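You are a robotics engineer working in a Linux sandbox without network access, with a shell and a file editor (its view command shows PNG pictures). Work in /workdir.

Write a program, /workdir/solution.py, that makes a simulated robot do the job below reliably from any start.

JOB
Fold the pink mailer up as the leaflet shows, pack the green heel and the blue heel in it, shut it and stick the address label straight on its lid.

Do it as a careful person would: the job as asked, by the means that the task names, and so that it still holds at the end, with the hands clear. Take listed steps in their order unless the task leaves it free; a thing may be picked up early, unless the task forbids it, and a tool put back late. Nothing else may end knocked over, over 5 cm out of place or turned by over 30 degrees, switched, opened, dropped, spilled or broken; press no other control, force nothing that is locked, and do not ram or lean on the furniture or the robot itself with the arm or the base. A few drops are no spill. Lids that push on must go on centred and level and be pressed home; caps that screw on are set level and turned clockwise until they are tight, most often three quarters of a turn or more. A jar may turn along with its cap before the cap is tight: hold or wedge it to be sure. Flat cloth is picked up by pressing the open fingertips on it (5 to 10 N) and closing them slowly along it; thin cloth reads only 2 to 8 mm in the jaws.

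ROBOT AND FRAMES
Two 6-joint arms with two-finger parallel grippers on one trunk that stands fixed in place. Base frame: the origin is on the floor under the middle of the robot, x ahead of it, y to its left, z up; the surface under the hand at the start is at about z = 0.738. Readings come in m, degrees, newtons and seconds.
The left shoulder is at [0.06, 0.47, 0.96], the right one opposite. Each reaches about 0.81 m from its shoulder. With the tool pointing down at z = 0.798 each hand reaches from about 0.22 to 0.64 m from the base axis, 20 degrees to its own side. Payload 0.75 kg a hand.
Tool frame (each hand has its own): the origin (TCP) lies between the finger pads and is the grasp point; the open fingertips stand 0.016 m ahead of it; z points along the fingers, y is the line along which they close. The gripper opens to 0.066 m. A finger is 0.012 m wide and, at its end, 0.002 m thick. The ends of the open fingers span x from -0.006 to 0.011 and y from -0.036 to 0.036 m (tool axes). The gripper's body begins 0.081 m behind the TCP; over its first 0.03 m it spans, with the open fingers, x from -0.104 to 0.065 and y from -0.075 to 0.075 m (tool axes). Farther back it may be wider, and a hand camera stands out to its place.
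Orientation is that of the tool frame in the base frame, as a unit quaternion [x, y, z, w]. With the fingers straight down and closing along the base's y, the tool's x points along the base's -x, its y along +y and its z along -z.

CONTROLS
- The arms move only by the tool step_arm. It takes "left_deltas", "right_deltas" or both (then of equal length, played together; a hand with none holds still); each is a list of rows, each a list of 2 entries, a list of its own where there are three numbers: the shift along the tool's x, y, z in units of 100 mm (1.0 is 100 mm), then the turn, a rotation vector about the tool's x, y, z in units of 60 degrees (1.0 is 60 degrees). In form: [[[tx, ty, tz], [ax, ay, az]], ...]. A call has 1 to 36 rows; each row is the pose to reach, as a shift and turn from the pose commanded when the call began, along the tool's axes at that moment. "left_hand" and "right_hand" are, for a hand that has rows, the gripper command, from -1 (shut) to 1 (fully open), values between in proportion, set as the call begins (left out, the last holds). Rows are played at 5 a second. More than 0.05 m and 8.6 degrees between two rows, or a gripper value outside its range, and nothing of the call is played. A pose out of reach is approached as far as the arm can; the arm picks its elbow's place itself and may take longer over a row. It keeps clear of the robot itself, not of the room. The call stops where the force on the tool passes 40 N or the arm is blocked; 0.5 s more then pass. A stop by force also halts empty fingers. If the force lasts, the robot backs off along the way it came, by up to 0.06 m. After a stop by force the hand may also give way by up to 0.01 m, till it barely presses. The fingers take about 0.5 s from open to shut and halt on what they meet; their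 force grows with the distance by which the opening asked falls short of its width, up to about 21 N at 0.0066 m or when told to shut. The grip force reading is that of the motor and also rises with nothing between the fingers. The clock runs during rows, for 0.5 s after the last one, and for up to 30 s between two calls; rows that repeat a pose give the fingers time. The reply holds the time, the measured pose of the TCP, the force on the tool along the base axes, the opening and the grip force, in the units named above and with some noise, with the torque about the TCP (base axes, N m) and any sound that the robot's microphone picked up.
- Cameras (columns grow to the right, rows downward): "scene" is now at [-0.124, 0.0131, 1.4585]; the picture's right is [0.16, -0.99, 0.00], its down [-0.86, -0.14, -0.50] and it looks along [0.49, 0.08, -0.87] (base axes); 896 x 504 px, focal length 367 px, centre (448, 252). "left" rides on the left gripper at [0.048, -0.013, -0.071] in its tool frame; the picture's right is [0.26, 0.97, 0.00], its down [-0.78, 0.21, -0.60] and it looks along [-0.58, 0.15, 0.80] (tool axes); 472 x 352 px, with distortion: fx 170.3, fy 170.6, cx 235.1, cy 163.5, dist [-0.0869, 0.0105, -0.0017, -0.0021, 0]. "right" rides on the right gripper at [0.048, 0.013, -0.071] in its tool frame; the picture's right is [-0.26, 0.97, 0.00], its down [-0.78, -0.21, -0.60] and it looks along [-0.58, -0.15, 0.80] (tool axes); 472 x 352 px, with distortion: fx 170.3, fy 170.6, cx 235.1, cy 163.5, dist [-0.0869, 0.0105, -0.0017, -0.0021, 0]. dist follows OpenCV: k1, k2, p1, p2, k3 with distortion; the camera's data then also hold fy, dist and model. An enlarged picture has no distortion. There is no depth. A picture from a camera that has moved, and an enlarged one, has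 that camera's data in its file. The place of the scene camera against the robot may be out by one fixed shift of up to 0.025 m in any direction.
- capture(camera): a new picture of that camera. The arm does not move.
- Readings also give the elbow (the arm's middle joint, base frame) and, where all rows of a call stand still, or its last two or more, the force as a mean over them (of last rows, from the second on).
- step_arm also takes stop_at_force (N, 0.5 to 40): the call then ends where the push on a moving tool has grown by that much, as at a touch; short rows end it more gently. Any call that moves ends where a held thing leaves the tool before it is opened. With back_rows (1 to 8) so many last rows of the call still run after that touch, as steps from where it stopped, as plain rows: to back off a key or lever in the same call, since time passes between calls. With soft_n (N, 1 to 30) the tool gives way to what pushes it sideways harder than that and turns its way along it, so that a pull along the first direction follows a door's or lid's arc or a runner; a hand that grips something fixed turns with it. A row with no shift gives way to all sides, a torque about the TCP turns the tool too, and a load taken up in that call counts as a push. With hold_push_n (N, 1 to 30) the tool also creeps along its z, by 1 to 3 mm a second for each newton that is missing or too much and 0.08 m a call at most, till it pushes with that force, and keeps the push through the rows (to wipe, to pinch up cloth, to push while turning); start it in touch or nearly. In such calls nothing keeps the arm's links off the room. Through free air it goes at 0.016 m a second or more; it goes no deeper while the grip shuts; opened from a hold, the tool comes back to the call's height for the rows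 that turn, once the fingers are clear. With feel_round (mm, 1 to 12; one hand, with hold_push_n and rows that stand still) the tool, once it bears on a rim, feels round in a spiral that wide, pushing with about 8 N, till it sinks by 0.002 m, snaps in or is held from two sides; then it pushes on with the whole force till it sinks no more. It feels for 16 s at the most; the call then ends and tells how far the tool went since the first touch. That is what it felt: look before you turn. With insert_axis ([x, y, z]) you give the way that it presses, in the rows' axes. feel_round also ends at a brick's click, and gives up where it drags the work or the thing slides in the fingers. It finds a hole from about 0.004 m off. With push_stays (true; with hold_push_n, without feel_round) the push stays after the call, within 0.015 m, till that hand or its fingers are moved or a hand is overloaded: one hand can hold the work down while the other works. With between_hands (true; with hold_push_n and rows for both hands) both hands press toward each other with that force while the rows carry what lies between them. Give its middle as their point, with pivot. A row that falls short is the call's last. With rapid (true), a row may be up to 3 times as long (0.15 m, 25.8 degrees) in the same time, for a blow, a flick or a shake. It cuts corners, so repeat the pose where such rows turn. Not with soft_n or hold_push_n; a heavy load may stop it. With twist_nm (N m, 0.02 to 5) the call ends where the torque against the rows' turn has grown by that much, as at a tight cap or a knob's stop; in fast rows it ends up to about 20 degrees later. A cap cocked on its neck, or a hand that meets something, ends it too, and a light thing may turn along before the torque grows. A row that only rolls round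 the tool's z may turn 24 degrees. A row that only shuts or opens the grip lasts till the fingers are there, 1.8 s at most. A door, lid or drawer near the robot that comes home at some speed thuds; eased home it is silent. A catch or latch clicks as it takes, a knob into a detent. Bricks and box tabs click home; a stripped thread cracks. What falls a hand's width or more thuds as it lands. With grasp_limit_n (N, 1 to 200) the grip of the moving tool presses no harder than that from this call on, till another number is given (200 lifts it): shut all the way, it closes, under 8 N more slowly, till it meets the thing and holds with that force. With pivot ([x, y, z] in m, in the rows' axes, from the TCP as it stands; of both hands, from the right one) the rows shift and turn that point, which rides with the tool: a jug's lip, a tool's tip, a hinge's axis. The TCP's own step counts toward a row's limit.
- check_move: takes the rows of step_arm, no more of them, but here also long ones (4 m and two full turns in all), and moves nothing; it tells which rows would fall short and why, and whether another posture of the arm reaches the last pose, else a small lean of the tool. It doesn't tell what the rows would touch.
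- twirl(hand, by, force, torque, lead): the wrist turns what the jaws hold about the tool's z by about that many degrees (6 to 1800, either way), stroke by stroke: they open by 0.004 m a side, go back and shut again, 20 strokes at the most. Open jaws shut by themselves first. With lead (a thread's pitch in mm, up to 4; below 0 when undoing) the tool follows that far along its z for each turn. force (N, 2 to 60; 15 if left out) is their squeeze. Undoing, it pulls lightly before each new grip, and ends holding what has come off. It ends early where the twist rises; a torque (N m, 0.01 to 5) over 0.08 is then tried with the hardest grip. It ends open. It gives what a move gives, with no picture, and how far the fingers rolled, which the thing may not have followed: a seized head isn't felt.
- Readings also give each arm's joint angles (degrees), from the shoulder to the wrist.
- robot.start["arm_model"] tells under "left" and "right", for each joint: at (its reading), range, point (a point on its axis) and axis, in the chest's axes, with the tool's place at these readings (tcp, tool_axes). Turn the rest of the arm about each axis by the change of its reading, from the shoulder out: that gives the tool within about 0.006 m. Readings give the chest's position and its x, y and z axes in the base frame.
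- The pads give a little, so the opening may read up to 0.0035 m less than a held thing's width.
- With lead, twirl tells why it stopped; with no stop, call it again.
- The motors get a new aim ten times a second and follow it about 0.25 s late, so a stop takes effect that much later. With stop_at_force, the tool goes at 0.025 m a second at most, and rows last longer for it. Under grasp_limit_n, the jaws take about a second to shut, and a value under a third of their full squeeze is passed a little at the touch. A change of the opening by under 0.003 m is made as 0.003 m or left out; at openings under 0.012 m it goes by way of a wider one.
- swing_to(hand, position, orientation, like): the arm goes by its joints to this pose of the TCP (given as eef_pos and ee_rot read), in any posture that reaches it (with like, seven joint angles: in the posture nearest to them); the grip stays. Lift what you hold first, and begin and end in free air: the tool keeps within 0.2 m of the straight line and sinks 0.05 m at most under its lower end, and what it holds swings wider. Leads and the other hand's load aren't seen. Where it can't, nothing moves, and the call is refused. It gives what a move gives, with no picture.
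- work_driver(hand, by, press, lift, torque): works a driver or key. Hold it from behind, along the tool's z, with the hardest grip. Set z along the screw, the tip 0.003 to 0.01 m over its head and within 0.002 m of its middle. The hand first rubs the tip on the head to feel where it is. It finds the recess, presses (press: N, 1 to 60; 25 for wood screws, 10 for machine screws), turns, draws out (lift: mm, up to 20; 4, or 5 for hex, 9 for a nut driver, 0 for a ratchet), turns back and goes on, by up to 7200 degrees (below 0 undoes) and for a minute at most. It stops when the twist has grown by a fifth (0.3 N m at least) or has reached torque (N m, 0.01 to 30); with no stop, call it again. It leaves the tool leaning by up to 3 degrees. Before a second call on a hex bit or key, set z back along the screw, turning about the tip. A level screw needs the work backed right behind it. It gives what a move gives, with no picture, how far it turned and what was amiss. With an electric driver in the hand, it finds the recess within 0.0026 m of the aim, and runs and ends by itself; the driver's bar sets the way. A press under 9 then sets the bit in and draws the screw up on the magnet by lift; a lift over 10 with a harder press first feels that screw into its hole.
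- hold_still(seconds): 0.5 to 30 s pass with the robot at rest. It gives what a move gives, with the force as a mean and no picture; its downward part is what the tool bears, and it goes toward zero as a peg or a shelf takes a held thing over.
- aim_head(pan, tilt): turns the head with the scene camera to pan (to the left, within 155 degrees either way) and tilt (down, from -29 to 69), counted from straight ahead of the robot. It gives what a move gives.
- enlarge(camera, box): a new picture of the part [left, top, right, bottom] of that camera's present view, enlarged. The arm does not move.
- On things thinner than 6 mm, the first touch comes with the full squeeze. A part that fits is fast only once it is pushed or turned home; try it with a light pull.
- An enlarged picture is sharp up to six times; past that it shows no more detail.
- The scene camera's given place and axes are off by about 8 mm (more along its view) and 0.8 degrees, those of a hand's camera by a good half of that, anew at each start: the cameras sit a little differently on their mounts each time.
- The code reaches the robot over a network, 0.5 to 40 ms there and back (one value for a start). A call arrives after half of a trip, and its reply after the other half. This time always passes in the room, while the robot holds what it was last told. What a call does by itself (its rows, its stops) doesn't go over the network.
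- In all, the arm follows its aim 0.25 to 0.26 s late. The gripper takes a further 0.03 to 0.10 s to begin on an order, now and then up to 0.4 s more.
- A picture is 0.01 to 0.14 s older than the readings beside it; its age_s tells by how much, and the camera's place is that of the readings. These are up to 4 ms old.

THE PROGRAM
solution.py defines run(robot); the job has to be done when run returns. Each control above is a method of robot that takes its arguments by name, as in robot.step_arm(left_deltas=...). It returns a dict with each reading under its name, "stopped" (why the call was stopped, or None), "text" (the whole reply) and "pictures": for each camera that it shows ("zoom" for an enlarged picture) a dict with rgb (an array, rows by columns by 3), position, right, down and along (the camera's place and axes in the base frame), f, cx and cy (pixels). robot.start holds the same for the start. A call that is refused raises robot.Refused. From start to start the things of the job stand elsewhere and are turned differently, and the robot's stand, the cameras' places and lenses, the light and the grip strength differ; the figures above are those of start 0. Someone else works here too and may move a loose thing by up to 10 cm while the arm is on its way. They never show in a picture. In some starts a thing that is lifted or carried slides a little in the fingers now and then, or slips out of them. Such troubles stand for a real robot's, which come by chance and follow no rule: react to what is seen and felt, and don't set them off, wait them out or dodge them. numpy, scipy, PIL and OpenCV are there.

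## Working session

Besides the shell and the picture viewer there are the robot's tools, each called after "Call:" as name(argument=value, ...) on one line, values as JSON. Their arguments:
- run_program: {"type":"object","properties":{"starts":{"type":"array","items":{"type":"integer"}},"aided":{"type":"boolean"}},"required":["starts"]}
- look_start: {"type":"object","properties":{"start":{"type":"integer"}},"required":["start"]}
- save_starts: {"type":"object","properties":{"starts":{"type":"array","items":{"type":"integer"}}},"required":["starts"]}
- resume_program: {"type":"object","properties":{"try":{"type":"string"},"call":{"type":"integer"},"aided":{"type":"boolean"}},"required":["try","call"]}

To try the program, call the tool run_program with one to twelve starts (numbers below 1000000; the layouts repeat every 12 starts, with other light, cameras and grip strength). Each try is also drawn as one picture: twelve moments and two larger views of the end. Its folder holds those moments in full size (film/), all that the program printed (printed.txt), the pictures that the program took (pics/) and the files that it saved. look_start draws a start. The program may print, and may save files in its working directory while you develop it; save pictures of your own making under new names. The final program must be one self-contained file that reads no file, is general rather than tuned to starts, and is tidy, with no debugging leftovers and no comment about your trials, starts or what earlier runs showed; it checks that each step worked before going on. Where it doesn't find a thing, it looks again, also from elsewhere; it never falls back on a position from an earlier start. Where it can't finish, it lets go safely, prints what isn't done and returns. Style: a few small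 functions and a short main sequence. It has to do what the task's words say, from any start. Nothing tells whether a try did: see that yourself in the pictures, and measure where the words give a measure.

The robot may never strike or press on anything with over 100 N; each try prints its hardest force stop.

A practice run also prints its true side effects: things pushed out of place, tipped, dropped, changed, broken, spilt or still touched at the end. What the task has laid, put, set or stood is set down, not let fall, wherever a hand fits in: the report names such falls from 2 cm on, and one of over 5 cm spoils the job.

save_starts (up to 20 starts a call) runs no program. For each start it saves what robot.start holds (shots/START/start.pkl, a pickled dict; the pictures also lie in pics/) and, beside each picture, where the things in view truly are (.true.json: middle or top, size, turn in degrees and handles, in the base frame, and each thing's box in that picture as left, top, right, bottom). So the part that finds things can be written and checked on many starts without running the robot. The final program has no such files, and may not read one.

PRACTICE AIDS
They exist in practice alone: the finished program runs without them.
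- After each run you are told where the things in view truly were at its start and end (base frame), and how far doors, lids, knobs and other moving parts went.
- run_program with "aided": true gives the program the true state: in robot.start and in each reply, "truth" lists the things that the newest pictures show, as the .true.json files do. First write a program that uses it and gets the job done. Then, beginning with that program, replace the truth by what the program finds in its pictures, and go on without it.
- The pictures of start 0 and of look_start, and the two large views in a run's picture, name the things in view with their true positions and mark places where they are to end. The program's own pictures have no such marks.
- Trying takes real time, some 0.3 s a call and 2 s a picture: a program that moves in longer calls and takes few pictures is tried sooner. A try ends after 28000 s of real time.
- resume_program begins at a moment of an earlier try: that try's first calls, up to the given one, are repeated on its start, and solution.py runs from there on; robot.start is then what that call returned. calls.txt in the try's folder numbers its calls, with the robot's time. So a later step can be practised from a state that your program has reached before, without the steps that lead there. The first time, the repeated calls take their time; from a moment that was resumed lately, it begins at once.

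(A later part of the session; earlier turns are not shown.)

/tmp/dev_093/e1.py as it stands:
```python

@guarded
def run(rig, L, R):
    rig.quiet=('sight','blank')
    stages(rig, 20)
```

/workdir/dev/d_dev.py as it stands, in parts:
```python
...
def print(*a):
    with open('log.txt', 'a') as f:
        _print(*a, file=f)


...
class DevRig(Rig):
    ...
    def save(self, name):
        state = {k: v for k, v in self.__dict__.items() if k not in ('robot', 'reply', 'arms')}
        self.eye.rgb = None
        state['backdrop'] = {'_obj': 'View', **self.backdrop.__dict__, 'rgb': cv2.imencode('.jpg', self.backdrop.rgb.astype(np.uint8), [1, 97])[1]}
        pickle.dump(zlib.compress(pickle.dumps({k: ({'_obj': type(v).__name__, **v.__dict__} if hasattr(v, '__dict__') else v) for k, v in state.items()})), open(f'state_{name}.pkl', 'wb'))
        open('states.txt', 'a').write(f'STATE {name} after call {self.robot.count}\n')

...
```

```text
truly, at the end (base frame, m): pink mailer middle [0.414, 0.079, 0.74], turned -93.0 degrees; green heel middle [0.406, 0.052, 0.751], turned -180.0 degrees; pink mailer inside top [0.418, 0.079, 0.741], turned -93.0 degrees; blue heel middle [0.406, 0.113, 0.751], turned 178.0 degrees; address label middle [0.417, 0.064, 0.8], turned -93.0 degrees; pink mailer left wall top middle [0.418, 0.164, 0.801], turned to 88.1 degrees (shut 90.0, open 0.0); pink mailer right wall top middle [0.41, -0.006, 0.801], turned to 91.0 degrees (shut 90.0, open 0.0); pink mailer right front ear middle [0.379, -0.005, 0.769], turned to 89.5 degrees (shut 90.0, open 0.0); pink mailer left outer wall middle [0.418, 0.167, 0.771], turned to 89.5 degrees (shut 90.0, open 0.0); pink mailer right outer wall middle [0.41, -0.009, 0.771], turned to 89.6 degrees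 (shut 90.0, open 0.0); pink mailer left front ear middle [0.387, 0.165, 0.769], turned to 89.5 degrees (shut 90.0, open 0.0); pink mailer left lid wing middle [0.418, 0.156, 0.776], turned to 89.0 degrees (shut 90.0, open 0.0); pink mailer left inner wall middle [0.418, 0.16, 0.771], turned to 91.3 degrees (shut 90.0, open 0.0); pink mailer right lid wing middle [0.411, 0.001, 0.776], turned to 87.9 degrees (shut 90.0, open 0.0); pink mailer right inner wall middle [0.41, -0.003, 0.771], turned to 89.3 degrees (shut 90.0, open 0.0); pink mailer left back ear middle [0.447, 0.163, 0.768], turned to 89.5 degrees (shut 90.0, open 0.0)
truly, parts that move: pink mailer right front ear turns from 90 (shut) to 0 (open) degrees: -0 at the start, -39.6 to 172 on the way, 89.5 at the end; pink mailer right wall top turns from 90 (shut) to 0 (open) degrees: 0 at the start, -0.4 to 98.6 on the way, 91 at the end; pink mailer right inner wall turns from 90 (shut) to 0 (open) degrees: 0 at the start, 0 to 110.8 on the way, 89.3 at the end; pink mailer right outer wall turns from 90 (shut) to 0 (open) degrees: -0 at the start, -2 to 90.5 on the way, 89.6 at the end; pink mailer left inner wall turns from 90 (shut) to 0 (open) degrees: 0 at the start, 0 to 108.5 on the way, 91.3 at the end; pink mailer right back ear turns from 90 (shut) to 0 (open) degrees: 0 at the start, -42.9 to 160.3 on the way, 89.5 at the end; pink mailer front wall turns from 90 (shut) to 0 (open) degrees: 0 at the start, 0 to 152.3 on the way, 89.4 at the end; pink mailer left wall top turns from 90 (shut) to 0 (open) degrees: 0 at the start, -0.3 to 99.6 on the way, 88.1 at the end

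start 78: the program ran to its end; ended at 1225 s after 689 calls; force stops 0; side effects: none; picture: runs/112_start78/film.png
truly, at the start (base frame, m): pink mailer middle [0.338, 0.098, 0.74], turned -59.0 degrees; green heel middle [0.276, 0.383, 0.748], turned 11.0 degrees; pink mailer inside top [0.342, 0.1, 0.741], turned -59.0 degrees; blue heel middle [0.436, 0.388, 0.748], turned 112.0 degrees; address label middle [0.458, -0.162, 0.814], turned -107.0 degrees; pink mailer front wall middle [0.266, 0.055, 0.74], turned to 0.0 degrees (shut 90.0, open 0.0); pink mailer right front ear middle [0.323, -0.038, 0.74], turned to -0.0 degrees (shut 90.0, open 0.0); pink mailer right outer wall middle [0.4, -0.004, 0.74], turned to -0.0 degrees (shut 90.0, open 0.0); pink mailer right wall top middle [0.417, -0.033, 0.74], turned to 0.0 degrees (shut 90.0, open 0.0); pink mailer left front ear middle [0.211, 0.148, 0.74], turned to -0.0 degrees (shut 90.0, open 0.0); pink mailer right inner wall middle [0.434, -0.061, 0.74], turned to 0.0 degrees (shut 90.0, open 0.0); pink mailer back wall middle [0.411, 0.142, 0.74], turned to -0.0 degrees (shut 90.0, open 0.0); pink mailer right back ear middle [0.465, 0.048, 0.74], turned to 0.0 degrees (shut 90.0, open 0.0); pink mailer left outer wall middle [0.277, 0.2, 0.74], turned to -0.0 degrees (shut 90.0, open 0.0); pink mailer left wall top middle [0.259, 0.229, 0.74], turned to 0.0 degrees (shut 90.0, open 0.0); pink mailer left back ear middle [0.353, 0.234, 0.74], turned to 0.0 degrees (shut 90.0, open 0.0)
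truly, at the end (base frame, m): pink mailer middle [0.417, 0.078, 0.74], turned -96.0 degrees; green heel middle [0.4, 0.053, 0.751], turned -4.0 degrees; pink mailer inside top [0.421, 0.078, 0.741], turned -96.0 degrees; blue heel middle [0.408, 0.112, 0.751], turned -5.0 degrees; address label middle [0.416, 0.064, 0.801], turned -96.0 degrees; pink mailer left wall top middle [0.425, 0.163, 0.801], turned to 91.7 degrees (shut 90.0, open 0.0); pink mailer right wall top middle [0.408, -0.006, 0.801], turned to 87.6 degrees (shut 90.0, open 0.0); pink mailer left outer wall middle [0.425, 0.167, 0.771], turned to 89.6 degrees (shut 90.0, open 0.0); pink mailer left front ear middle [0.395, 0.166, 0.769], turned to 89.5 degrees (shut 90.0, open 0.0); pink mailer right front ear middle [0.378, -0.003, 0.769], turned to 89.5 degrees (shut 90.0, open 0.0); pink mailer left lid wing middle [0.425, 0.155, 0.776], turned to 89.0 degrees (shut 90.0, open 0.0); pink mailer left inner wall middle [0.425, 0.159, 0.771], turned to 87.6 degrees (shut 90.0, open 0.0); pink mailer right outer wall middle [0.408, -0.01, 0.771], turned to 89.5 degrees (shut 90.0, open 0.0); pink mailer left back ear middle [0.455, 0.16, 0.769], turned to 89.5 degrees (shut 90.0, open 0.0); pink mailer right inner wall middle [0.408, -0.003, 0.771], turned to 91.7 degrees (shut 90.0, open 0.0); pink mailer right lid wing middle [0.41, 0.001, 0.776], turned to 89.0 degrees (shut 90.0, open 0.0)
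truly, parts that move: pink mailer front wall turns from 90 (shut) to 0 (open) degrees: 0 at the start, 0 to 150.3 on the way, 89.4 at the end; pink mailer right front ear turns from 90 (shut) to 0 (open) degrees: -0 at the start, -32 to 172 on the way, 89.5 at the end; pink mailer right outer wall turns from 90 (shut) to 0 (open) degrees: -0 at the start, -4.9 to 90.5 on the way, 89.5 at the end; pink mailer right wall top turns from 90 (shut) to 0 (open) degrees: 0 at the start, -0.4 to 98.5 on the way, 87.6 at the end; pink mailer left front ear turns from 90 (shut) to 0 (open) degrees: -0 at the start, -32 to 172 on the way, 89.5 at the end; pink mailer right inner wall turns from 90 (shut) to 0 (open) degrees: 0 at the start, 0 to 111.3 on the way, 91.7 at the end; pink mailer back wall turns from 90 (shut) to 0 (open) degrees: -0 at the start, -0 to 154.2 on the way, 91 at the end; pink mailer right back ear turns from 90 (shut) to 0 (open) degrees: 0 at the start, -47.2 to 157.4 on the way, 89.5 at the end
Trouble: the label does not peel

start 79: the program ran to its end; ended at 1137 s after 625 calls; force stops 0; side effects: none; picture: runs/112_start79/film.png
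truly, at the start (base frame, m): pink mailer middle [0.235, 0.121, 0.735], turned -78.0 degrees; green heel middle [0.437, 0.334, 0.743], turned 168.0 degrees; pink mailer inside top [0.239, 0.121, 0.737], turned -78.0 degrees; blue heel middle [0.333, 0.338, 0.743], turned -107.0 degrees; address label middle [0.353, -0.206, 0.809], turned -87.0 degrees; pink mailer left lid wing middle [0.378, 0.253, 0.735], turned to 0.0 degrees (shut 90.0, open 0.0); pink mailer right outer wall middle [0.261, 0.004, 0.735], turned to -0.0 degrees (shut 90.0, open 0.0); pink mailer right wall top middle [0.268, -0.029, 0.735], turned to 0.0 degrees (shut 90.0, open 0.0); pink mailer right back ear middle [0.34, 0.032, 0.735], turned to 0.0 degrees (shut 90.0, open 0.0); pink mailer right inner wall middle [0.275, -0.061, 0.735], turned to 0.0 degrees (shut 90.0, open 0.0); pink mailer left back ear middle [0.293, 0.244, 0.735], turned to 0.0 degrees (shut 90.0, open 0.0); pink mailer right front ear middle [0.177, -0.003, 0.735], turned to -0.0 degrees (shut 90.0, open 0.0); pink mailer back wall middle [0.318, 0.139, 0.735], turned to -0.0 degrees (shut 90.0, open 0.0); pink mailer right lid wing middle [0.42, 0.059, 0.735], turned to 0.0 degrees (shut 90.0, open 0.0); pink mailer tuck flap middle [0.476, 0.173, 0.735], turned to -0.0 degrees (shut 90.0, open 0.0); pink mailer lid middle [0.399, 0.156, 0.735], turned to -0.0 degrees (shut 90.0, open 0.0)
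truly, at the end (base frame, m): pink mailer middle [0.409, 0.086, 0.735], turned -89.0 degrees; green heel middle [0.396, 0.056, 0.746], turned -1.0 degrees; pink mailer inside top [0.413, 0.086, 0.737], turned -89.0 degrees; blue heel middle [0.403, 0.118, 0.746], turned -178.0 degrees; address label middle [0.409, 0.071, 0.796], turned -90.0 degrees; pink mailer left wall top middle [0.408, 0.171, 0.796], turned to 92.3 degrees (shut 90.0, open 0.0); label feeder middle [0.401, -0.203, 0.771], turned -87.0 degrees; pink mailer right wall top middle [0.41, 0.0, 0.796], turned to 88.2 degrees (shut 90.0, open 0.0); pink mailer left outer wall middle [0.408, 0.174, 0.766], turned to 89.6 degrees (shut 90.0, open 0.0); pink mailer right front ear middle [0.379, 0.0, 0.765], turned to 89.5 degrees (shut 90.0, open 0.0); pink mailer left lid wing middle [0.409, 0.163, 0.772], turned to 89.0 degrees (shut 90.0, open 0.0); pink mailer left front ear middle [0.378, 0.17, 0.765], turned to 89.5 degrees (shut 90.0, open 0.0); pink mailer left inner wall middle [0.408, 0.167, 0.766], turned to 87.1 degrees (shut 90.0, open 0.0); pink mailer left back ear middle [0.438, 0.171, 0.764], turned to 89.5 degrees (shut 90.0, open 0.0); pink mailer right outer wall middle [0.41, -0.003, 0.766], turned to 89.5 degrees (shut 90.0, open 0.0); pink mailer right lid wing middle [0.411, 0.008, 0.772], turned to 89.0 degrees (shut 90.0, open 0.0)
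truly, parts that move: pink mailer left lid wing turns from 90 (shut) to 0 (open) degrees: 0 at the start, -0.7 to 94.6 on the way, 89 at the end; pink mailer right outer wall turns from 90 (shut) to 0 (open) degrees: -0 at the start, -0.5 to 90.5 on the way, 89.5 at the end; pink mailer right wall top turns from 90 (shut) to 0 (open) degrees: 0 at the start, -0.4 to 99.3 on the way, 88.2 at the end; pink mailer right back ear turns from 90 (shut) to 0 (open) degrees: 0 at the start, -50.8 to 155.8 on the way, 89.5 at the end; pink mailer right inner wall turns from 90 (shut) to 0 (open) degrees: 0 at the start, 0 to 111.2 on the way, 91.1 at the end; pink mailer left back ear turns from 90 (shut) to 0 (open) degrees: 0 at the start, -50.8 to 163.8 on the way, 89.5 at the end; pink mailer right front ear turns from 90 (shut) to 0 (open) degrees: -0 at the start, -40.8 to 172 on the way, 89.5 at the end; pink mailer back wall turns from 90 (shut) to 0 (open) degrees: -0 at the start, -0 to 155.4 on the way, 91 at the end

start 80: the program ran to its end; ended at 1065 s after 591 calls; force stops 0; side effects: none; picture: runs/112_start80/film.png
truly, at the start (base frame, m): pink mailer middle [0.306, 0.218, 0.738], turned -85.0 degrees; green heel middle [0.341, 0.497, 0.746], turned -90.0 degrees; pink mailer inside top [0.31, 0.218, 0.739], turned -85.0 degrees; blue heel middle [0.249, 0.503, 0.746], turned -23.0 degrees; address label middle [0.41, -0.137, 0.812], turned -108.0 degrees; pink mailer right inner wall middle [0.323, 0.033, 0.738], turned to 0.0 degrees (shut 90.0, open 0.0); pink mailer right wall top middle [0.32, 0.066, 0.738], turned to 0.0 degrees (shut 90.0, open 0.0); pink mailer right outer wall middle [0.317, 0.099, 0.738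], turned to -0.0 degrees (shut 90.0, open 0.0); pink mailer right front ear middle [0.233, 0.102, 0.738], turned to -0.0 degrees (shut 90.0, open 0.0); pink mailer right back ear middle [0.399, 0.117, 0.738], turned to 0.0 degrees (shut 90.0, open 0.0); pink mailer left inner wall middle [0.289, 0.403, 0.738], turned to 0.0 degrees (shut 90.0, open 0.0); pink mailer left wall top middle [0.292, 0.37, 0.738], turned to 0.0 degrees (shut 90.0, open 0.0); label feeder middle [0.455, -0.152, 0.774], turned -108.0 degrees; pink mailer left outer wall middle [0.295, 0.336, 0.738], turned to -0.0 degrees (shut 90.0, open 0.0); pink mailer front wall middle [0.222, 0.21, 0.738], turned to 0.0 degrees (shut 90.0, open 0.0); pink mailer left back ear middle [0.379, 0.334, 0.738], turned to 0.0 degrees (shut 90.0, open 0.0)
truly, at the end (base frame, m): pink mailer middle [0.407, 0.082, 0.738], turned -93.0 degrees; green heel middle [0.406, 0.055, 0.749], turned -180.0 degrees; pink mailer inside top [0.411, 0.082, 0.739], turned -93.0 degrees; blue heel middle [0.405, 0.114, 0.749], turned 178.0 degrees; address label middle [0.408, 0.067, 0.798], turned -94.0 degrees; pink mailer left wall top middle [0.412, 0.167, 0.799], turned to 89.4 degrees (shut 90.0, open 0.0); pink mailer right wall top middle [0.403, -0.003, 0.799], turned to 88.5 degrees (shut 90.0, open 0.0); label feeder middle [0.453, -0.153, 0.774], turned -107.0 degrees; pink mailer right front ear middle [0.372, -0.002, 0.767], turned to 89.5 degrees (shut 90.0, open 0.0); pink mailer left outer wall middle [0.412, 0.17, 0.768], turned to 89.5 degrees (shut 90.0, open 0.0); pink mailer right outer wall middle [0.403, -0.007, 0.768], turned to 89.6 degrees (shut 90.0, open 0.0); pink mailer left front ear middle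 [0.382, 0.168, 0.767], turned to 89.5 degrees (shut 90.0, open 0.0); pink mailer left lid wing middle [0.413, 0.159, 0.774], turned to 89.0 degrees (shut 90.0, open 0.0); pink mailer left inner wall middle [0.412, 0.163, 0.769], turned to 90.0 degrees (shut 90.0, open 0.0); pink mailer right lid wing middle [0.404, 0.004, 0.774], turned to 88.1 degrees (shut 90.0, open 0.0); pink mailer right inner wall middle [0.403, 0.0, 0.769], turned to 91.7 degrees (shut 90.0, open 0.0)
truly, parts that move: pink mailer right inner wall turns from 90 (shut) to 0 (open) degrees: 0 at the start, 0 to 110.7 on the way, 91.7 at the end; pink mailer right wall top turns from 90 (shut) to 0 (open) degrees: 0 at the start, -0.4 to 95.1 on the way, 88.5 at the end; pink mailer right outer wall turns from 90 (shut) to 0 (open) degrees: -0 at the start, -0.6 to 90.5 on the way, 89.6 at the end; pink mailer right front ear turns from 90 (shut) to 0 (open) degrees: -0 at the start, -36.3 to 172 on the way, 89.5 at the end; pink mailer right back ear turns from 90 (shut) to 0 (open) degrees: 0 at the start, -37.4 to 158.8 on the way, 89.5 at the end; pink mailer left inner wall turns from 90 (shut) to 0 (open) degrees: 0 at the start, 0 to 108.1 on the way, 90 at the end; pink mailer left wall top turns from 90 (shut) to 0 (open) degrees: 0 at the start, -0.6 to 99.4 on the way, 89.4 at the end; pink mailer left outer wall turns from 90 (shut) to 0 (open) degrees: -0 at the start, -2.1 to 90.4 on the way, 89.5 at the end

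start 81: the program ran to its end; ended at 1096 s after 607 calls; force stops 1, the hardest at 40 N; side effects: none; picture: runs/112_start81/film.png
truly, at the start (base frame, m): pink mailer middle [0.273, 0.095, 0.748], turned -54.0 degrees; green heel middle [0.329, 0.494, 0.756], turned 84.0 degrees; pink mailer inside top [0.276, 0.098, 0.749], turned -54.0 degrees; blue heel middle [0.386, 0.374, 0.756], turned 122.0 degrees; address label middle [0.488, -0.182, 0.822], turned -100.0 degrees; pink mailer right outer wall middle [0.343, -0.001, 0.748], turned to -0.0 degrees (shut 90.0, open 0.0); pink mailer right wall top middle [0.363, -0.028, 0.748], turned to 0.0 degrees (shut 90.0, open 0.0); pink mailer right inner wall middle [0.382, -0.055, 0.748], turned to 0.0 degrees (shut 90.0, open 0.0); pink mailer right back ear middle [0.404, 0.056, 0.748], turned to 0.0 degrees (shut 90.0, open 0.0); pink mailer right front ear middle [0.27, -0.041, 0.748], turned to -0.0 degrees (shut 90.0, open 0.0); pink mailer back wall middle [0.342, 0.145, 0.748], turned to -0.0 degrees (shut 90.0, open 0.0); pink mailer front wall middle [0.205, 0.046, 0.748], turned to 0.0 degrees (shut 90.0, open 0.0); pink mailer right lid wing middle [0.467, 0.114, 0.748], turned to 0.0 degrees (shut 90.0, open 0.0); pink mailer left lid wing middle [0.35, 0.274, 0.748], turned to 0.0 degrees (shut 90.0, open 0.0); pink mailer lid middle [0.409, 0.194, 0.748], turned to -0.0 degrees (shut 90.0, open 0.0); label feeder middle [0.535, -0.191, 0.784], turned -100.0 degrees
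truly, at the end (base frame, m): pink mailer middle [0.41, 0.082, 0.748], turned -92.0 degrees; green heel middle [0.402, 0.056, 0.759], turned -1.0 degrees; pink mailer inside top [0.414, 0.082, 0.749], turned -92.0 degrees; blue heel middle [0.404, 0.114, 0.759], turned -2.0 degrees; address label middle [0.415, 0.068, 0.808], turned -91.0 degrees; pink mailer left wall top middle [0.413, 0.167, 0.809], turned to 92.7 degrees (shut 90.0, open 0.0); pink mailer right wall top middle [0.408, -0.003, 0.809], turned to 89.8 degrees (shut 90.0, open 0.0); pink mailer left outer wall middle [0.413, 0.17, 0.779], turned to 89.6 degrees (shut 90.0, open 0.0); pink mailer left front ear middle [0.383, 0.168, 0.777], turned to 89.5 degrees (shut 90.0, open 0.0); pink mailer left lid wing middle [0.414, 0.159, 0.784], turned to 89.0 degrees (shut 90.0, open 0.0); pink mailer right outer wall middle [0.407, -0.007, 0.779], turned to 89.6 degrees (shut 90.0, open 0.0); pink mailer left inner wall middle [0.413, 0.163, 0.779], turned to 86.6 degrees (shut 90.0, open 0.0); pink mailer left back ear middle [0.443, 0.166, 0.776], turned to 89.5 degrees (shut 90.0, open 0.0); pink mailer right lid wing middle [0.409, 0.004, 0.784], turned to 87.9 degrees (shut 90.0, open 0.0); pink mailer right inner wall middle [0.408, 0.0, 0.779], turned to 90.6 degrees (shut 90.0, open 0.0); pink mailer right back ear middle [0.437, -0.004, 0.776], turned to 89.5 degrees (shut 90.0, open 0.0)
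truly, parts that move: pink mailer right outer wall turns from 90 (shut) to 0 (open) degrees: -0 at the start, -0.8 to 90.4 on the way, 89.6 at the end; pink mailer right wall top turns from 90 (shut) to 0 (open) degrees: 0 at the start, -0.4 to 99.4 on the way, 89.8 at the end; pink mailer right inner wall turns from 90 (shut) to 0 (open) degrees: 0 at the start, 0 to 110.2 on the way, 90.6 at the end; pink mailer right back ear turns from 90 (shut) to 0 (open) degrees: 0 at the start, -42.4 to 159.2 on the way, 89.5 at the end; pink mailer right front ear turns from 90 (shut) to 0 (open) degrees: -0 at the start, -37.5 to 172 on the way, 89.5 at the end; pink mailer back wall turns from 90 (shut) to 0 (open) degrees: -0 at the start, -0 to 152.7 on the way, 91 at the end; pink mailer front wall turns from 90 (shut) to 0 (open) degrees: 0 at the start, 0 to 151.7 on the way, 89.4 at the end; pink mailer right lid wing turns from 90 (shut) to 0 (open) degrees: 0 at the start, -0.1 to 95.7 on the way, 87.9 at the end
Trouble: stopped in row 2 (right hand): the force on the tool passed its limit at 40 N (the readings are from after the stop); the commanded pose is now the measured one

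start 82: the program ran to its end; ended at 1129 s after 628 calls; force stops 0; side effects: none; picture: runs/112_start82/film.png
truly, at the start (base frame, m): pink mailer middle [0.302, 0.197, 0.744], turned -91.0 degrees; green heel middle [0.371, 0.496, 0.752], turned 30.0 degrees; pink mailer inside top [0.306, 0.197, 0.746], turned -91.0 degrees; blue heel middle [0.416, 0.33, 0.754], turned 69.0 degrees; address label middle [0.493, -0.153, 0.818], turned -60.0 degrees; pink mailer right inner wall middle [0.298, 0.011, 0.744], turned to 0.0 degrees (shut 90.0, open 0.0); pink mailer right wall top middle [0.299, 0.044, 0.744], turned to 0.0 degrees (shut 90.0, open 0.0); pink mailer right outer wall middle [0.299, 0.078, 0.744], turned to -0.0 degrees (shut 90.0, open 0.0); pink mailer left inner wall middle [0.305, 0.383, 0.744], turned to 0.0 degrees (shut 90.0, open 0.0); pink mailer left wall top middle [0.305, 0.35, 0.744], turned to -0.0 degrees (shut 90.0, open 0.0); pink mailer right front ear middle [0.216, 0.09, 0.744], turned to -0.0 degrees (shut 90.0, open 0.0); pink mailer right back ear middle [0.383, 0.087, 0.744], turned to 0.0 degrees (shut 90.0, open 0.0); pink mailer left outer wall middle [0.304, 0.316, 0.744], turned to -0.0 degrees (shut 90.0, open 0.0); pink mailer left back ear middle [0.387, 0.304, 0.744], turned to -0.0 degrees (shut 90.0, open 0.0); pink mailer left front ear middle [0.221, 0.307, 0.744], turned to -0.0 degrees (shut 90.0, open 0.0); pink mailer left lid wing middle [0.471, 0.293, 0.744], turned to 0.0 degrees (shut 90.0, open 0.0)
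truly, at the end (base frame, m): pink mailer middle [0.405, 0.075, 0.744], turned -101.0 degrees; green heel middle [0.396, 0.046, 0.755], turned 166.0 degrees; pink mailer inside top [0.409, 0.074, 0.746], turned -101.0 degrees; blue heel middle [0.411, 0.109, 0.755], turned -16.0 degrees; address label middle [0.406, 0.062, 0.805], turned -101.0 degrees; pink mailer left wall top middle [0.422, 0.159, 0.805], turned to 89.2 degrees (shut 90.0, open 0.0); pink mailer right wall top middle [0.389, -0.009, 0.805], turned to 90.0 degrees (shut 90.0, open 0.0); pink mailer left front ear middle [0.392, 0.164, 0.773], turned to 89.5 degrees (shut 90.0, open 0.0); pink mailer left outer wall middle [0.422, 0.162, 0.775], turned to 89.5 degrees (shut 90.0, open 0.0); pink mailer right front ear middle [0.359, -0.003, 0.773], turned to 89.5 degrees (shut 90.0, open 0.0); pink mailer right outer wall middle [0.388, -0.012, 0.775], turned to 89.6 degrees (shut 90.0, open 0.0); pink mailer left lid wing middle [0.421, 0.151, 0.78], turned to 89.0 degrees (shut 90.0, open 0.0); pink mailer left inner wall middle [0.421, 0.155, 0.775], turned to 90.1 degrees (shut 90.0, open 0.0); pink mailer right lid wing middle [0.392, -0.001, 0.78], turned to 88.8 degrees (shut 90.0, open 0.0); pink mailer right inner wall middle [0.39, -0.005, 0.775], turned to 89.5 degrees (shut 90.0, open 0.0); pink mailer left back ear middle [0.451, 0.153, 0.773], turned to 89.5 degrees (shut 90.0, open 0.0)
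truly, parts that move: pink mailer right inner wall turns from 90 (shut) to 0 (open) degrees: 0 at the start, 0 to 110.8 on the way, 89.5 at the end; pink mailer right wall top turns from 90 (shut) to 0 (open) degrees: 0 at the start, -0.5 to 98.3 on the way, 90 at the end; pink mailer right outer wall turns from 90 (shut) to 0 (open) degrees: -0 at the start, -2.4 to 90.5 on the way, 89.6 at the end; pink mailer left inner wall turns from 90 (shut) to 0 (open) degrees: 0 at the start, 0 to 102.3 on the way, 90.1 at the end; pink mailer left wall top turns from 90 (shut) to 0 (open) degrees: -0 at the start, -0.3 to 99.7 on the way, 89.2 at the end; pink mailer right front ear turns from 90 (shut) to 0 (open) degrees: -0 at the start, -33.4 to 172 on the way, 89.5 at the end; pink mailer right back ear turns from 90 (shut) to 0 (open) degrees: 0 at the start, -35.4 to 158.8 on the way, 89.5 at the end; pink mailer left outer wall turns from 90 (shut) to 0 (open) degrees: -0 at the start, -2 to 90.4 on the way, 89.5 at the end

start 83: the program ran to its end; ended at 1092 s after 599 calls; force stops 0; side effects: none; picture: runs/112_start83/film.png
truly, at the start (base frame, m): pink mailer middle [0.337, 0.186, 0.733], turned -118.0 degrees; green heel middle [0.36, 0.471, 0.741], turned 0.0 degrees; pink mailer inside top [0.34, 0.184, 0.735], turned -118.0 degrees; blue heel middle [0.436, 0.503, 0.741], turned 100.0 degrees; address label middle [0.438, -0.143, 0.807], turned -79.0 degrees; pink mailer right wall top middle [0.264, 0.052, 0.733], turned to 0.0 degrees (shut 90.0, open 0.0); pink mailer right outer wall middle [0.28, 0.081, 0.733], turned to -0.0 degrees (shut 90.0, open 0.0); pink mailer right inner wall middle [0.249, 0.022,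 0.733], turned to 0.0 degrees (shut 90.0, open 0.0); pink mailer right back ear middle [0.358, 0.051, 0.733], turned to 0.0 degrees (shut 90.0, open 0.0); pink mailer right front ear middle [0.212, 0.13, 0.733], turned to -0.0 degrees (shut 90.0, open 0.0); pink mailer right lid wing middle [0.437, 0.019, 0.733], turned to 0.0 degrees (shut 90.0, open 0.0); pink mailer back wall middle [0.411, 0.146, 0.733], turned to -0.0 degrees (shut 90.0, open 0.0); pink mailer front wall middle [0.262, 0.226, 0.733], turned to 0.0 degrees (shut 90.0, open 0.0); pink mailer lid middle [0.484, 0.107, 0.733], turned to -0.0 degrees (shut 90.0, open 0.0); label feeder middle [0.486, -0.134, 0.769], turned -79.0 degrees; pink mailer left back ear middle [0.461, 0.243, 0.733], turned to 0.0 degrees (shut 90.0, open 0.0)
truly, at the end (base frame, m): pink mailer middle [0.411, 0.078, 0.733], turned -91.0 degrees; green heel middle [0.404, 0.043, 0.744], turned -178.0 degrees; pink mailer inside top [0.415, 0.078, 0.735], turned -91.0 degrees; blue heel middle [0.4, 0.109, 0.744], turned 0.0 degrees; address label middle [0.41, 0.064, 0.794], turned -92.0 degrees; pink mailer left wall top middle [0.412, 0.164, 0.794], turned to 91.2 degrees (shut 90.0, open 0.0); pink mailer right wall top middle [0.409, -0.007, 0.794], turned to 87.8 degrees (shut 90.0, open 0.0); pink mailer right front ear middle [0.378, -0.006, 0.763], turned to 89.5 degrees (shut 90.0, open 0.0); pink mailer left outer wall middle [0.413, 0.167, 0.764], turned to 89.5 degrees (shut 90.0, open 0.0); pink mailer left lid wing middle [0.413, 0.156, 0.77], turned to 89.0 degrees (shut 90.0, open 0.0); pink mailer left front ear middle [0.382, 0.164, 0.763], turned to 89.5 degrees (shut 90.0, open 0.0); pink mailer left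 inner wall middle [0.412, 0.16, 0.764], turned to 88.1 degrees (shut 90.0, open 0.0); pink mailer right outer wall middle [0.409, -0.01, 0.764], turned to 89.6 degrees (shut 90.0, open 0.0); pink mailer left back ear middle [0.442, 0.163, 0.762], turned to 89.5 degrees (shut 90.0, open 0.0); pink mailer right inner wall middle [0.409, -0.004, 0.764], turned to 92.6 degrees (shut 90.0, open 0.0); pink mailer right lid wing middle [0.41, 0.0, 0.77], turned to 87.8 degrees (shut 90.0, open 0.0)
truly, parts that move: pink mailer right wall top turns from 90 (shut) to 0 (open) degrees: 0 at the start, -0.4 to 99.2 on the way, 87.8 at the end; pink mailer right outer wall turns from 90 (shut) to 0 (open) degrees: -0 at the start, -0.6 to 90.5 on the way, 89.6 at the end; pink mailer right inner wall turns from 90 (shut) to 0 (open) degrees: 0 at the start, 0 to 110.6 on the way, 92.6 at the end; pink mailer right back ear turns from 90 (shut) to 0 (open) degrees: 0 at the start, -51.8 to 158.9 on the way, 89.5 at the end; pink mailer right front ear turns from 90 (shut) to 0 (open) degrees: -0 at the start, -45.3 to 172 on the way, 89.5 at the end; pink mailer right lid wing turns from 90 (shut) to 0 (open) degrees: 0 at the start, -0.1 to 95.9 on the way, 87.8 at the end; pink mailer back wall turns from 90 (shut) to 0 (open) degrees: -0 at the start, -0 to 155.6 on the way, 91 at the end; pink mailer front wall turns from 90 (shut) to 0 (open) degrees: 0 at the start, 0 to 153.8 on the way, 89.4 at the end
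```

View /workdir/runs/112_start72/film.png

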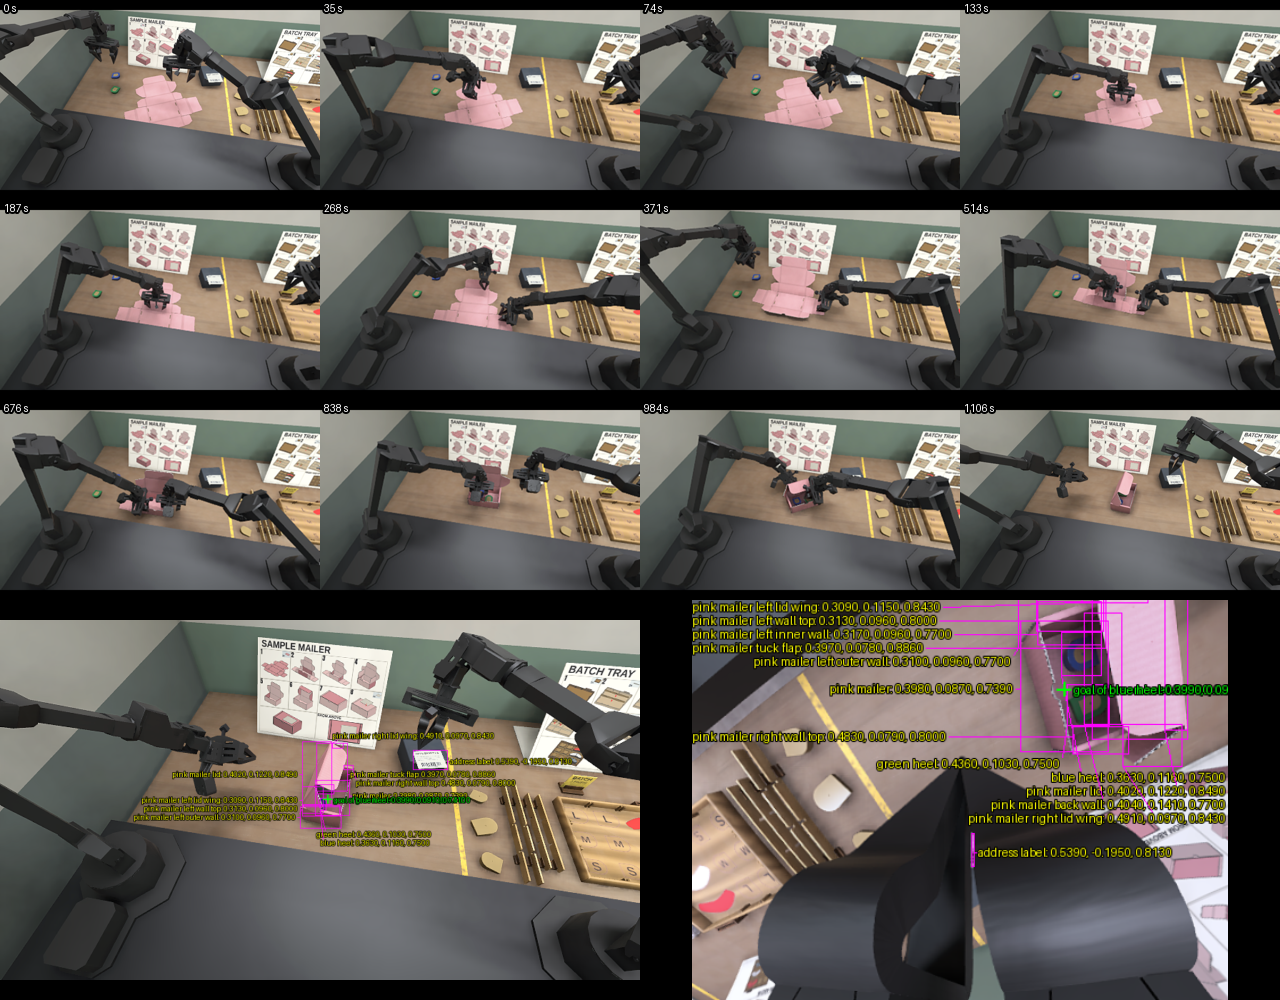

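```bash
cd /workdir; cp solution.py dev/final_112.py.txt; ls runs/112_start72/pics | grep png | tail -30; tail -130 runs/112_start72/calls.txt | cut -c1-170
```

```text
283_zoom.png
308_zoom.png
336_zoom.png
361_zoom.png
388_zoom.png
411_zoom.png
435_zoom.png
451_zoom.png
472_zoom.png
473_zoom.png
474_zoom.png
477_zoom.png
496_zoom.png
497_zoom.png
498_zoom.png
499_zoom.png
503_zoom.png
520_zoom.png
521_zoom.png
549_zoom.png
550_zoom.png
574_zoom.png
575_zoom.png
599_zoom.png
600_zoom.png
623_zoom.png
624_zoom.png
636_zoom.png
637_zoom.png
652_zoom.png
466 856.0 s step_arm
467 858.5 s step_arm
468 858.5 s enlarge
469 858.9 s enlarge
470 859.6 s step_arm
471 867.3 s step_arm
472 868.4 s step_arm
473 869.8 s step_arm
474 870.5 s step_arm
475 875.2 s step_arm
476 876.5 s step_arm
477 878.0 s step_arm
478 879.3 s step_arm
479 881.9 s step_arm
480 884.6 s step_arm
481 888.4 s step_arm
482 889.9 s step_arm
483 892.0 s step_arm
484 893.3 s step_arm
485 894.6 s step_arm
486 900.5 s step_arm
487 903.1 s step_arm
488 904.8 s step_arm
489 906.9 s step_arm
490 908.2 s step_arm
491 910.1 s step_arm
492 912.3 s step_arm
493 913.4 s step_arm
494 915.5 s step_arm
495 917.8 s step_arm
496 917.8 s enlarge
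497 918.6 s enlarge
498 919.4 s step_arm
499 925.8 s step_arm
500 928.9 s step_arm
501 929.6 s step_arm
502 931.3 s step_arm
503 933.6 s step_arm
504 939.2 s step_arm
505 942.1 s step_arm
506 943.2 s step_arm
507 944.5 s step_arm
508 947.5 s step_arm
509 948.4 s step_arm
510 949.4 s step_arm
511 951.7 s step_arm
512 953.2 s step_arm
513 955.4 s step_arm
514 956.3 s step_arm
515 958.2 s step_arm
516 960.1 s step_arm
517 961.8 s step_arm
518 965.4 s step_arm
519 968.5 s step_arm
520 968.5 s enlarge
521 969.2 s enlarge
522 970.0 s step_arm
523 972.1 s step_arm
524 974.8 s step_arm
525 975.5 s step_arm
526 977.8 s step_arm
527 980.0 s step_arm
528 984.5 s step_arm
529 987.4 s step_arm
530 988.5 s step_arm
531 989.9 s step_arm
532 992.8 s step_arm
533 993.7 s step_arm
534 994.6 s step_arm
535 996.9 s step_arm
536 998.5 s step_arm
537 1000.6 s step_arm
538 1001.5 s step_arm
539 1003.4 s step_arm
540 1005.3 s step_arm
541 1007.0 s step_arm
542 1010.0 s step_arm
543 1012.9 s step_arm
544 1012.9 s enlarge
545 1013.5 s enlarge
546 1014.3 s step_arm
547 1016.4 s step_arm
548 1019.0 s step_arm
549 1019.7 s step_arm
550 1021.8 s step_arm
551 1023.7 s step_arm
552 1028.2 s step_arm
553 1031.2 s step_arm
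554 1032.3 s step_arm
555 1033.6 s step_arm
556 1036.5 s step_arm
557 1037.5 s step_arm
558 1039.8 s step_arm
559 1041.3 s step_arm
560 1043.4 s step_arm
561 1044.8 s step_arm
562 1046.8 s step_arm
563 1048.7 s step_arm
564 1050.4 s step_arm
565 1053.1 s step_arm
566 1056.0 s step_arm
567 1056.0 s enlarge
568 1056.8 s enlarge
569 1057.5 s step_arm
570 1059.5 s step_arm
571 1062.0 s step_arm
572 1062.7 s step_arm
573 1064.4 s step_arm
574 1066.1 s step_arm
575 1071.5 s step_arm
576 1074.4 s step_arm
577 1075.5 s step_arm
578 1078.4 s step_arm
579 1081.0 s step_arm
580 1081.0 s enlarge
581 1081.5 s enlarge
582 1082.2 s step_arm
583 1083.0 s swing_to
584 1084.3 s step_arm
585 1087.0 s step_arm
586 1087.7 s step_arm
587 1088.5 s swing_to
588 1090.0 s step_arm
589 1091.7 s step_arm
590 1096.8 s step_arm
591 1099.9 s step_arm
592 1101.1 s step_arm
593 1104.0 s step_arm
594 1106.3 s step_arm
595 1106.3 s enlarge
```

```bash
cd /workdir; python3 - <<'EOF'
from PIL import Image
ims=[Image.open(f'runs/112_start72/pics/{n}_zoom.png').convert('RGB') for n in (520,549,574,599)]
import glob,os
fs=sorted(glob.glob('runs/112_start83/pics/*_zoom.png')); print([os.path.basename(f)[:3] for f in fs[-20:]])
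print([i.size for i in ims])
w,h=ims[0].size
o=Image.new('RGB',(2*w,2*h))
for k,i in enumerate(ims): o.paste(i,(k%2*w,k//2*h))
o.save('/tmp/v72.png')
EOF
cat dev/d_dev.py; cat dev/build.py; cat dev/e1.py; cat dev/x_common.py
```

```text
['476', '479', '496', '497', '498', '499', '504', '520', '521', '550', '551', '574', '588', '589', '591', '594', '604', '609', '654', '655']
[(896, 504), (896, 504), (896, 504), (896, 504)]


# ---------------------------------------------------------------- DEV
import pickle, base64, zlib, time
np.set_printoptions(precision=1, suppress=True, linewidth=200)
_print = print


def print(*a):
    with open('log.txt', 'a') as f:
        _print(*a, file=f)


def ints(v): return '(' + ','.join(str(int(round(x))) for x in v) + ')'


NAMES = ['front wall', 'back wall', 'lid', 'tuck flap'] + [s + ' ' + n for s in ('left', 'right') for n in ('front ear', 'back ear', 'outer wall', 'wall top', 'inner wall', 'lid wing')]
SHORT = ['F', 'B', 'L', 'T'] + [s + n for s in 'lr' for n in ('fe', 'be', 'o', 't', 'i', 'w')]
KEYS = [('front', 0), ('back', 0), ('lid', 0), ('tuck', 0)] + [(k, s) for s in (-1, 1) for k in ('front ear', 'back ear', 'outer', 'top', 'inner', 'wing')]
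PIV = {'': (0, 0), ' front wall': (0, -54), ' back wall': (0, 54), ' right outer wall': (88.3, 0), ' left outer wall': (-88.3, 0)}
CEN = {' front wall': (0, -84), ' lid': (0, 167.6), ' right outer wall': (118.75, 0), ' left outer wall': (-118.75, 0), ' right inner wall': (185, 0), ' left inner wall': (-185, 0), ' back wall': (0, 84.65)}


def things(reply): return {t['name']: t for t in reply.get('truth') or []}


def true_box(reply):
    tr = things(reply)
    if 'pink mailer' not in tr:
        if 'pink mailer lid' in tr and tr['pink mailer lid']['now'] > 85 and 'pink mailer front wall' in tr:
            w = tr['pink mailer front wall']
            return flat_pose(*w['pivot'][:2], rad(tr['pink mailer lid'].get('yaw', -90)), w['pivot'][2]) @ pose((0, .054, 0)) if 0 else None
        return None
    m = tr['pink mailer']
    pairs = [(v, tr['pink mailer' + k].get('pivot', m['centre'])[:2]) for k, v in PIV.items() if 'pink mailer' + k in tr]
    pairs += [(v, tr['pink mailer' + k]['centre'][:2]) for k, v in CEN.items() if 'pink mailer' + k in tr and abs(tr['pink mailer' + k]['centre'][2] - m['centre'][2]) < .0015 and abs(tr['pink mailer' + k]['now']) < 2]
    A, B = np.array(pairs, float).transpose(1, 0, 2)
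    x = least_squares(lambda x: np.r_[(A @ rz(x[2])[:2, :2].T + x[:2] - B * 1000).ravel(), deg(x[2]) - m['yaw']], vec(*m['centre'][:2], rad(m['yaw']) / 1000) * 1000).x
    return flat_pose(x[0] / 1000, x[1] / 1000, x[2], m['centre'][2] - 0.0015)


def true_angles(reply):
    tr = {k.replace('pink mailer ', ''): t for k, t in things(reply).items()}
    ang = {k: tr[n]['now'] for n, k in zip(NAMES, KEYS) if n in tr}
    if 'lid' not in tr and 'right lid wing' in tr and 'pink mailer' in tr and tr['right lid wing']['now'] > 30:
        w = tr['right lid wing']; c = apply(inv(true_box(reply)), vec(*w['centre'])) * 1000
        ang[LID] = deg(np.arctan2(55 - c[1], c[2] - 62.8) - np.arctan2(23.2 * np.sin(rad(w['now'])), 53))
    return ang


def off3(E): return f"{E[0, 3] * 1000:.1f} {E[1, 3] * 1000:.1f} {deg(yaw_of(E)):.1f}"


class DevRig(Rig):
    log = []
    stage, gauge, quiet, seen_q, n = 0, None, (), [], 0
    expected, looks = {}, 0
    trust = 'eyes'          # or 'truth'

    @property
    def fake(self): return type(self.robot._r).__name__ == 'Fake'

    def trace(self, plans, reply):
        DevRig.clock = reply.get("clock", 0)
        self.log.append(({a.name: (a.q.copy(), a.aim.copy(), a.way.copy(), a.command.copy(), a.offset.copy(), a.force.copy()) for a in plans}))
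        for l in reply['text'].split('\n'):
            if l and not l.startswith(('left_', 'right_', 'chest', 'head', 'clock', 'right joints', 'left joints', 'stops so')):
                print('   !', l[:150])
        b = self.true()
        if b is not None:
            last = getattr(DevRig, 'last', b)
            if not near(b, last, 4, 2): print(f'   ~ box moved {off3(inv(last) @ b)} call {self.robot.count}', *[a.name[0] + ints(self.fingertip(a)) for a in plans])
            DevRig.last = b

    def true(self):
        b = true_box(self.reply)
        if b is None or self.gauge is None: return None
        b = self.gauge @ b
        b[2, 3] = self.table
        return b

    def say(self, tag, *arms):
        s = tag
        B = np.eye(4) if self.box is None else inv(self.box)
        for a in arms:
            s += f' | {a.name[0]} {ints(apply(B, a.tip()[:3, 3]) * 1000)} m{ints(B[:3, :3] @ self.miss(a) * 1000)} F{ints(B[:3, :3] @ a.force)} w{a.width * 1000:.1f} g{getattr(a, "squeeze", 0)}'
        ang = true_angles(self.reply)
        s += ' | ' + ' '.join(f"{n}{ang[k]:.0f}" for n, k in zip(SHORT, KEYS) if k in ang and abs(ang[k]) > 1.6 and (n in "LT" or abs(ang[k] - 90) > 2.6))
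        if self.true() is not None:
            tilt = things(self.reply)['pink mailer']['tilt']
            s += f" | off {off3(B @ self.true())}" + (f" t{tilt}" if tilt else '')
        print(s)

    def run(self, routes, grips=None, rest=1):
        for a, r in routes.items(): DevRig.seen_q += [(a.name[0], *deg(q)) for q in r]
        if self.fake: self.robot._r.check(routes, grips)
        super().run(routes, grips, rest)

    def joints_report(self, tag):
        for n in 'lr':
            Q = np.array([q[1:] for q in DevRig.seen_q if q[0] == n])
            if len(Q): print('#', tag, n, 'q3>%.0f |q4|<%.0f q5 %.0f..%.0f q6 %.0f..%.0f q2<%.0f' % (Q[:, 2].min(), abs(Q[:, 3]).max(), Q[:, 4].min(), Q[:, 4].max(), Q[:, 5].min(), Q[:, 5].max(), Q[:, 1].max()))
        DevRig.seen_q = []

    def mark(self, tag, *arms):
        if not tag.startswith(self.quiet): self.say('  ' + tag, *arms)

    def keep(self, tag, view, **more):
        DevRig.n += 1
        cv2.imwrite(f's{DevRig.n:03d}_{tag.replace(" ", "_")}.png', view.rgb[..., ::-1].astype(np.uint8))
        pickle.dump(dict(camera=view.camera, f=view.f, centre=view.centre, truth=self.reply.get('truth'), gauge=self.gauge, true=self.true(), stage=self.stage, **more),
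                    open(f's{DevRig.n:03d}_{tag.replace(" ", "_")}.pkl', 'wb'))

    def scene(self, points):
        view = super().scene(points)
        if not self.fake: self.keep(f'st{self.stage}', view, box=self.box, angles=dict(self.angles), expected=self.expected)
        return view

    def from_hand(self, arm):
        view = super().from_hand(arm)
        if not self.fake and self.stage: self.keep(f'st{self.stage}_{arm.name}', view, box=self.box, angles=dict(self.angles), expected=self.expected)
        return view

    def track(self, view, box, angles, doubtful):
        if self.fake: return box, angles, 1
        t = time.process_time()
        b, a, cover = track(view, box, angles, doubtful)
        tb, ta = self.true(), true_angles(self.reply)
        print(f' look s{DevRig.n} {time.process_time() - t:.0f}s cover {cover:.2f} moved {off3(inv(box) @ b)}', '' if tb is None else 'err ' + off3(inv(tb) @ b),
              ' '.join(f"{n}{a.get(k, 0):.0f}" + (f"/{ta[k]:.0f}" if k in ta and abs(ta[k] - a.get(k, 0)) > 4 else '') for n, k in zip(SHORT, KEYS)
                       if k in doubtful or (k in ta and abs(ta[k] - a.get(k, 0)) > 6)))
        if self.trust == 'truth':
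            return (b if tb is None else tb), {k: ta.get(k, angles[k]) for k in angles}, 1
        return b, a, cover

    def passed(self, what):
        if what == 'survey' and true_box(self.reply) is not None:
            self.gauge = self.box @ inv(true_box(self.reply))
            print('gauge', off3(inv(true_box(self.reply)) @ self.box), f'z {self.gauge[2, 3] * 1000:.1f}')
        if what == 'survey': self.table = self.box[2, 3]; cv2.imwrite('backdrop.png', self.backdrop.rgb[..., ::-1].astype(np.uint8))
        if self.fake: self.joints_report(what)
        print(f'== {self.stage} {what} ok, call {self.robot.count}, t {getattr(DevRig, "clock", 0):.0f}')

    def again(self, what):
        if what != 'placing the mailer': print('AGAIN', what)

    def shot(self, tag, *arms):
        if not self.fake: self.scene(BENCH)
        self.say(f'  {tag} s{DevRig.n}', *arms)

    def save(self, name):
        state = {k: v for k, v in self.__dict__.items() if k not in ('robot', 'reply', 'arms')}
        self.eye.rgb = None
        state['backdrop'] = {'_obj': 'View', **self.backdrop.__dict__, 'rgb': cv2.imencode('.jpg', self.backdrop.rgb.astype(np.uint8), [1, 97])[1]}
        pickle.dump(zlib.compress(pickle.dumps({k: ({'_obj': type(v).__name__, **v.__dict__} if hasattr(v, '__dict__') else v) for k, v in state.items()})), open(f'state_{name}.pkl', 'wb'))
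        open('states.txt', 'a').write(f'STATE {name} after call {self.robot.count}\n')

    def load(self):
        for k, v in pickle.loads(zlib.decompress(base64.b64decode(STATE))).items():
            if isinstance(v, dict) and '_obj' in v:
                o = globals()[v['_obj']].__new__(globals()[v['_obj']])
                o.__dict__.update({a: b for a, b in v.items() if a != '_obj'})
                v = o
            setattr(self, k, v)
        self.arms = (self.left, self.right)
        self.backdrop.rgb = np.float32(cv2.imdecode(self.backdrop.rgb, 1))
        cv2.imwrite('backdrop.png', self.backdrop.rgb[..., ::-1].astype(np.uint8))
        if self.fake: self.robot._r.attach(self)


class Counted:
    def __init__(self, robot, count=0):
        self._r, self.count, self.start, self.Refused = robot, count, robot.start, robot.Refused

    def __getattr__(self, k):
        f = getattr(self._r, k)

        def call(**kw):
            self.count += 1
            return f(**kw)
        return call


_look = look


def look(rig, expected={}):
    if Staged.i < rig.stage: return
    DevRig.expected = expected
    DevRig.looks += 1
    _look(rig, expected)


def guarded(body):
    def run(robot):
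        rig = DevRig(Counted(robot, COUNT))
        if STATE: rig.load()
        try:
            body(rig, *rig.arms)
        except (Failed, robot.Refused) as e:
            print('FAILED', e)
            if rig.fake: raise
            if rig.box is not None: rig.shot('failed', *rig.arms)
        pickle.dump(rig.log, open('log.pkl', 'wb'))
    return run


class Enough(BaseException): pass


def staged(f):
    def g(rig, *a, **k):
        if Staged.i == rig.stage:
            if rig.stage > Staged.last: raise Enough
            n = DevRig.looks
            f(rig, *a, **k)
            if DevRig.looks > n + 1 and a[0] != 'place the mailer': print('AGAIN x', DevRig.looks - n, a[0]) if not ('side' in a[0][-5:] and 'lock' in a[0] and DevRig.looks == n + 2) else 0
            rig.passed(a[0] if a else 'survey')
            rig.stage += 1
            rig.save(rig.stage)
        Staged.i += 1
    return g


class Staged: i, last = 99, 99
attempt, survey = staged(attempt), staged(survey)


def stages(rig, last=99):
    Staged.i, Staged.last = 0, last
    try:
        for _, part in JOB: part(rig)
    except Enough: pass
"""build.py exp.py [run_dir state_name]: concatenates the parts into ../solution.py"""
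import sys, glob, base64, pickle, re, os
os.chdir(os.path.dirname(os.path.abspath(__file__)))
src=''.join(open(f).read() for f in sorted(glob.glob('p[0-9]*_*.py'),key=lambda f:f.split('_')[0].ljust(4,'0')))+open('d_dev.py').read()+open('x_common.py').read()
if len(sys.argv)>2:
    run=sys.argv[2]
    n=re.findall(rf'STATE {sys.argv[3]} after call (\d+)',open(f'../runs/{run}/states.txt').read())[-1]
    src+=f"\nSTATE={base64.b64encode(pickle.load(open(f'../runs/{run}/state_{sys.argv[3]}.pkl','rb')))!r}\nCOUNT={n}\n"
    print('resume',run,'call',n)
else: src+="\nSTATE=None\nCOUNT=0\n"
open('lib.py','w').write(src)
open('../solution.py','w').write(src+open(sys.argv[1]).read())

@guarded
def run(rig, L, R):
    rig.quiet=('sight','blank','misfits')
    stages(rig, 30)

def Bv(rig, *v): return rig.box[:3, :3] @ vec(*v)
def onpanel(rig, A, finger, name):
    b = rig.true()
    if b is None: b = rig.box
    return apply(inv(folded({**rig.angles, **true_angles(rig.reply)})[name]), apply(inv(b) @ A.tip(), vec(0, finger * A.width / 2, 0)) * 1000)
```

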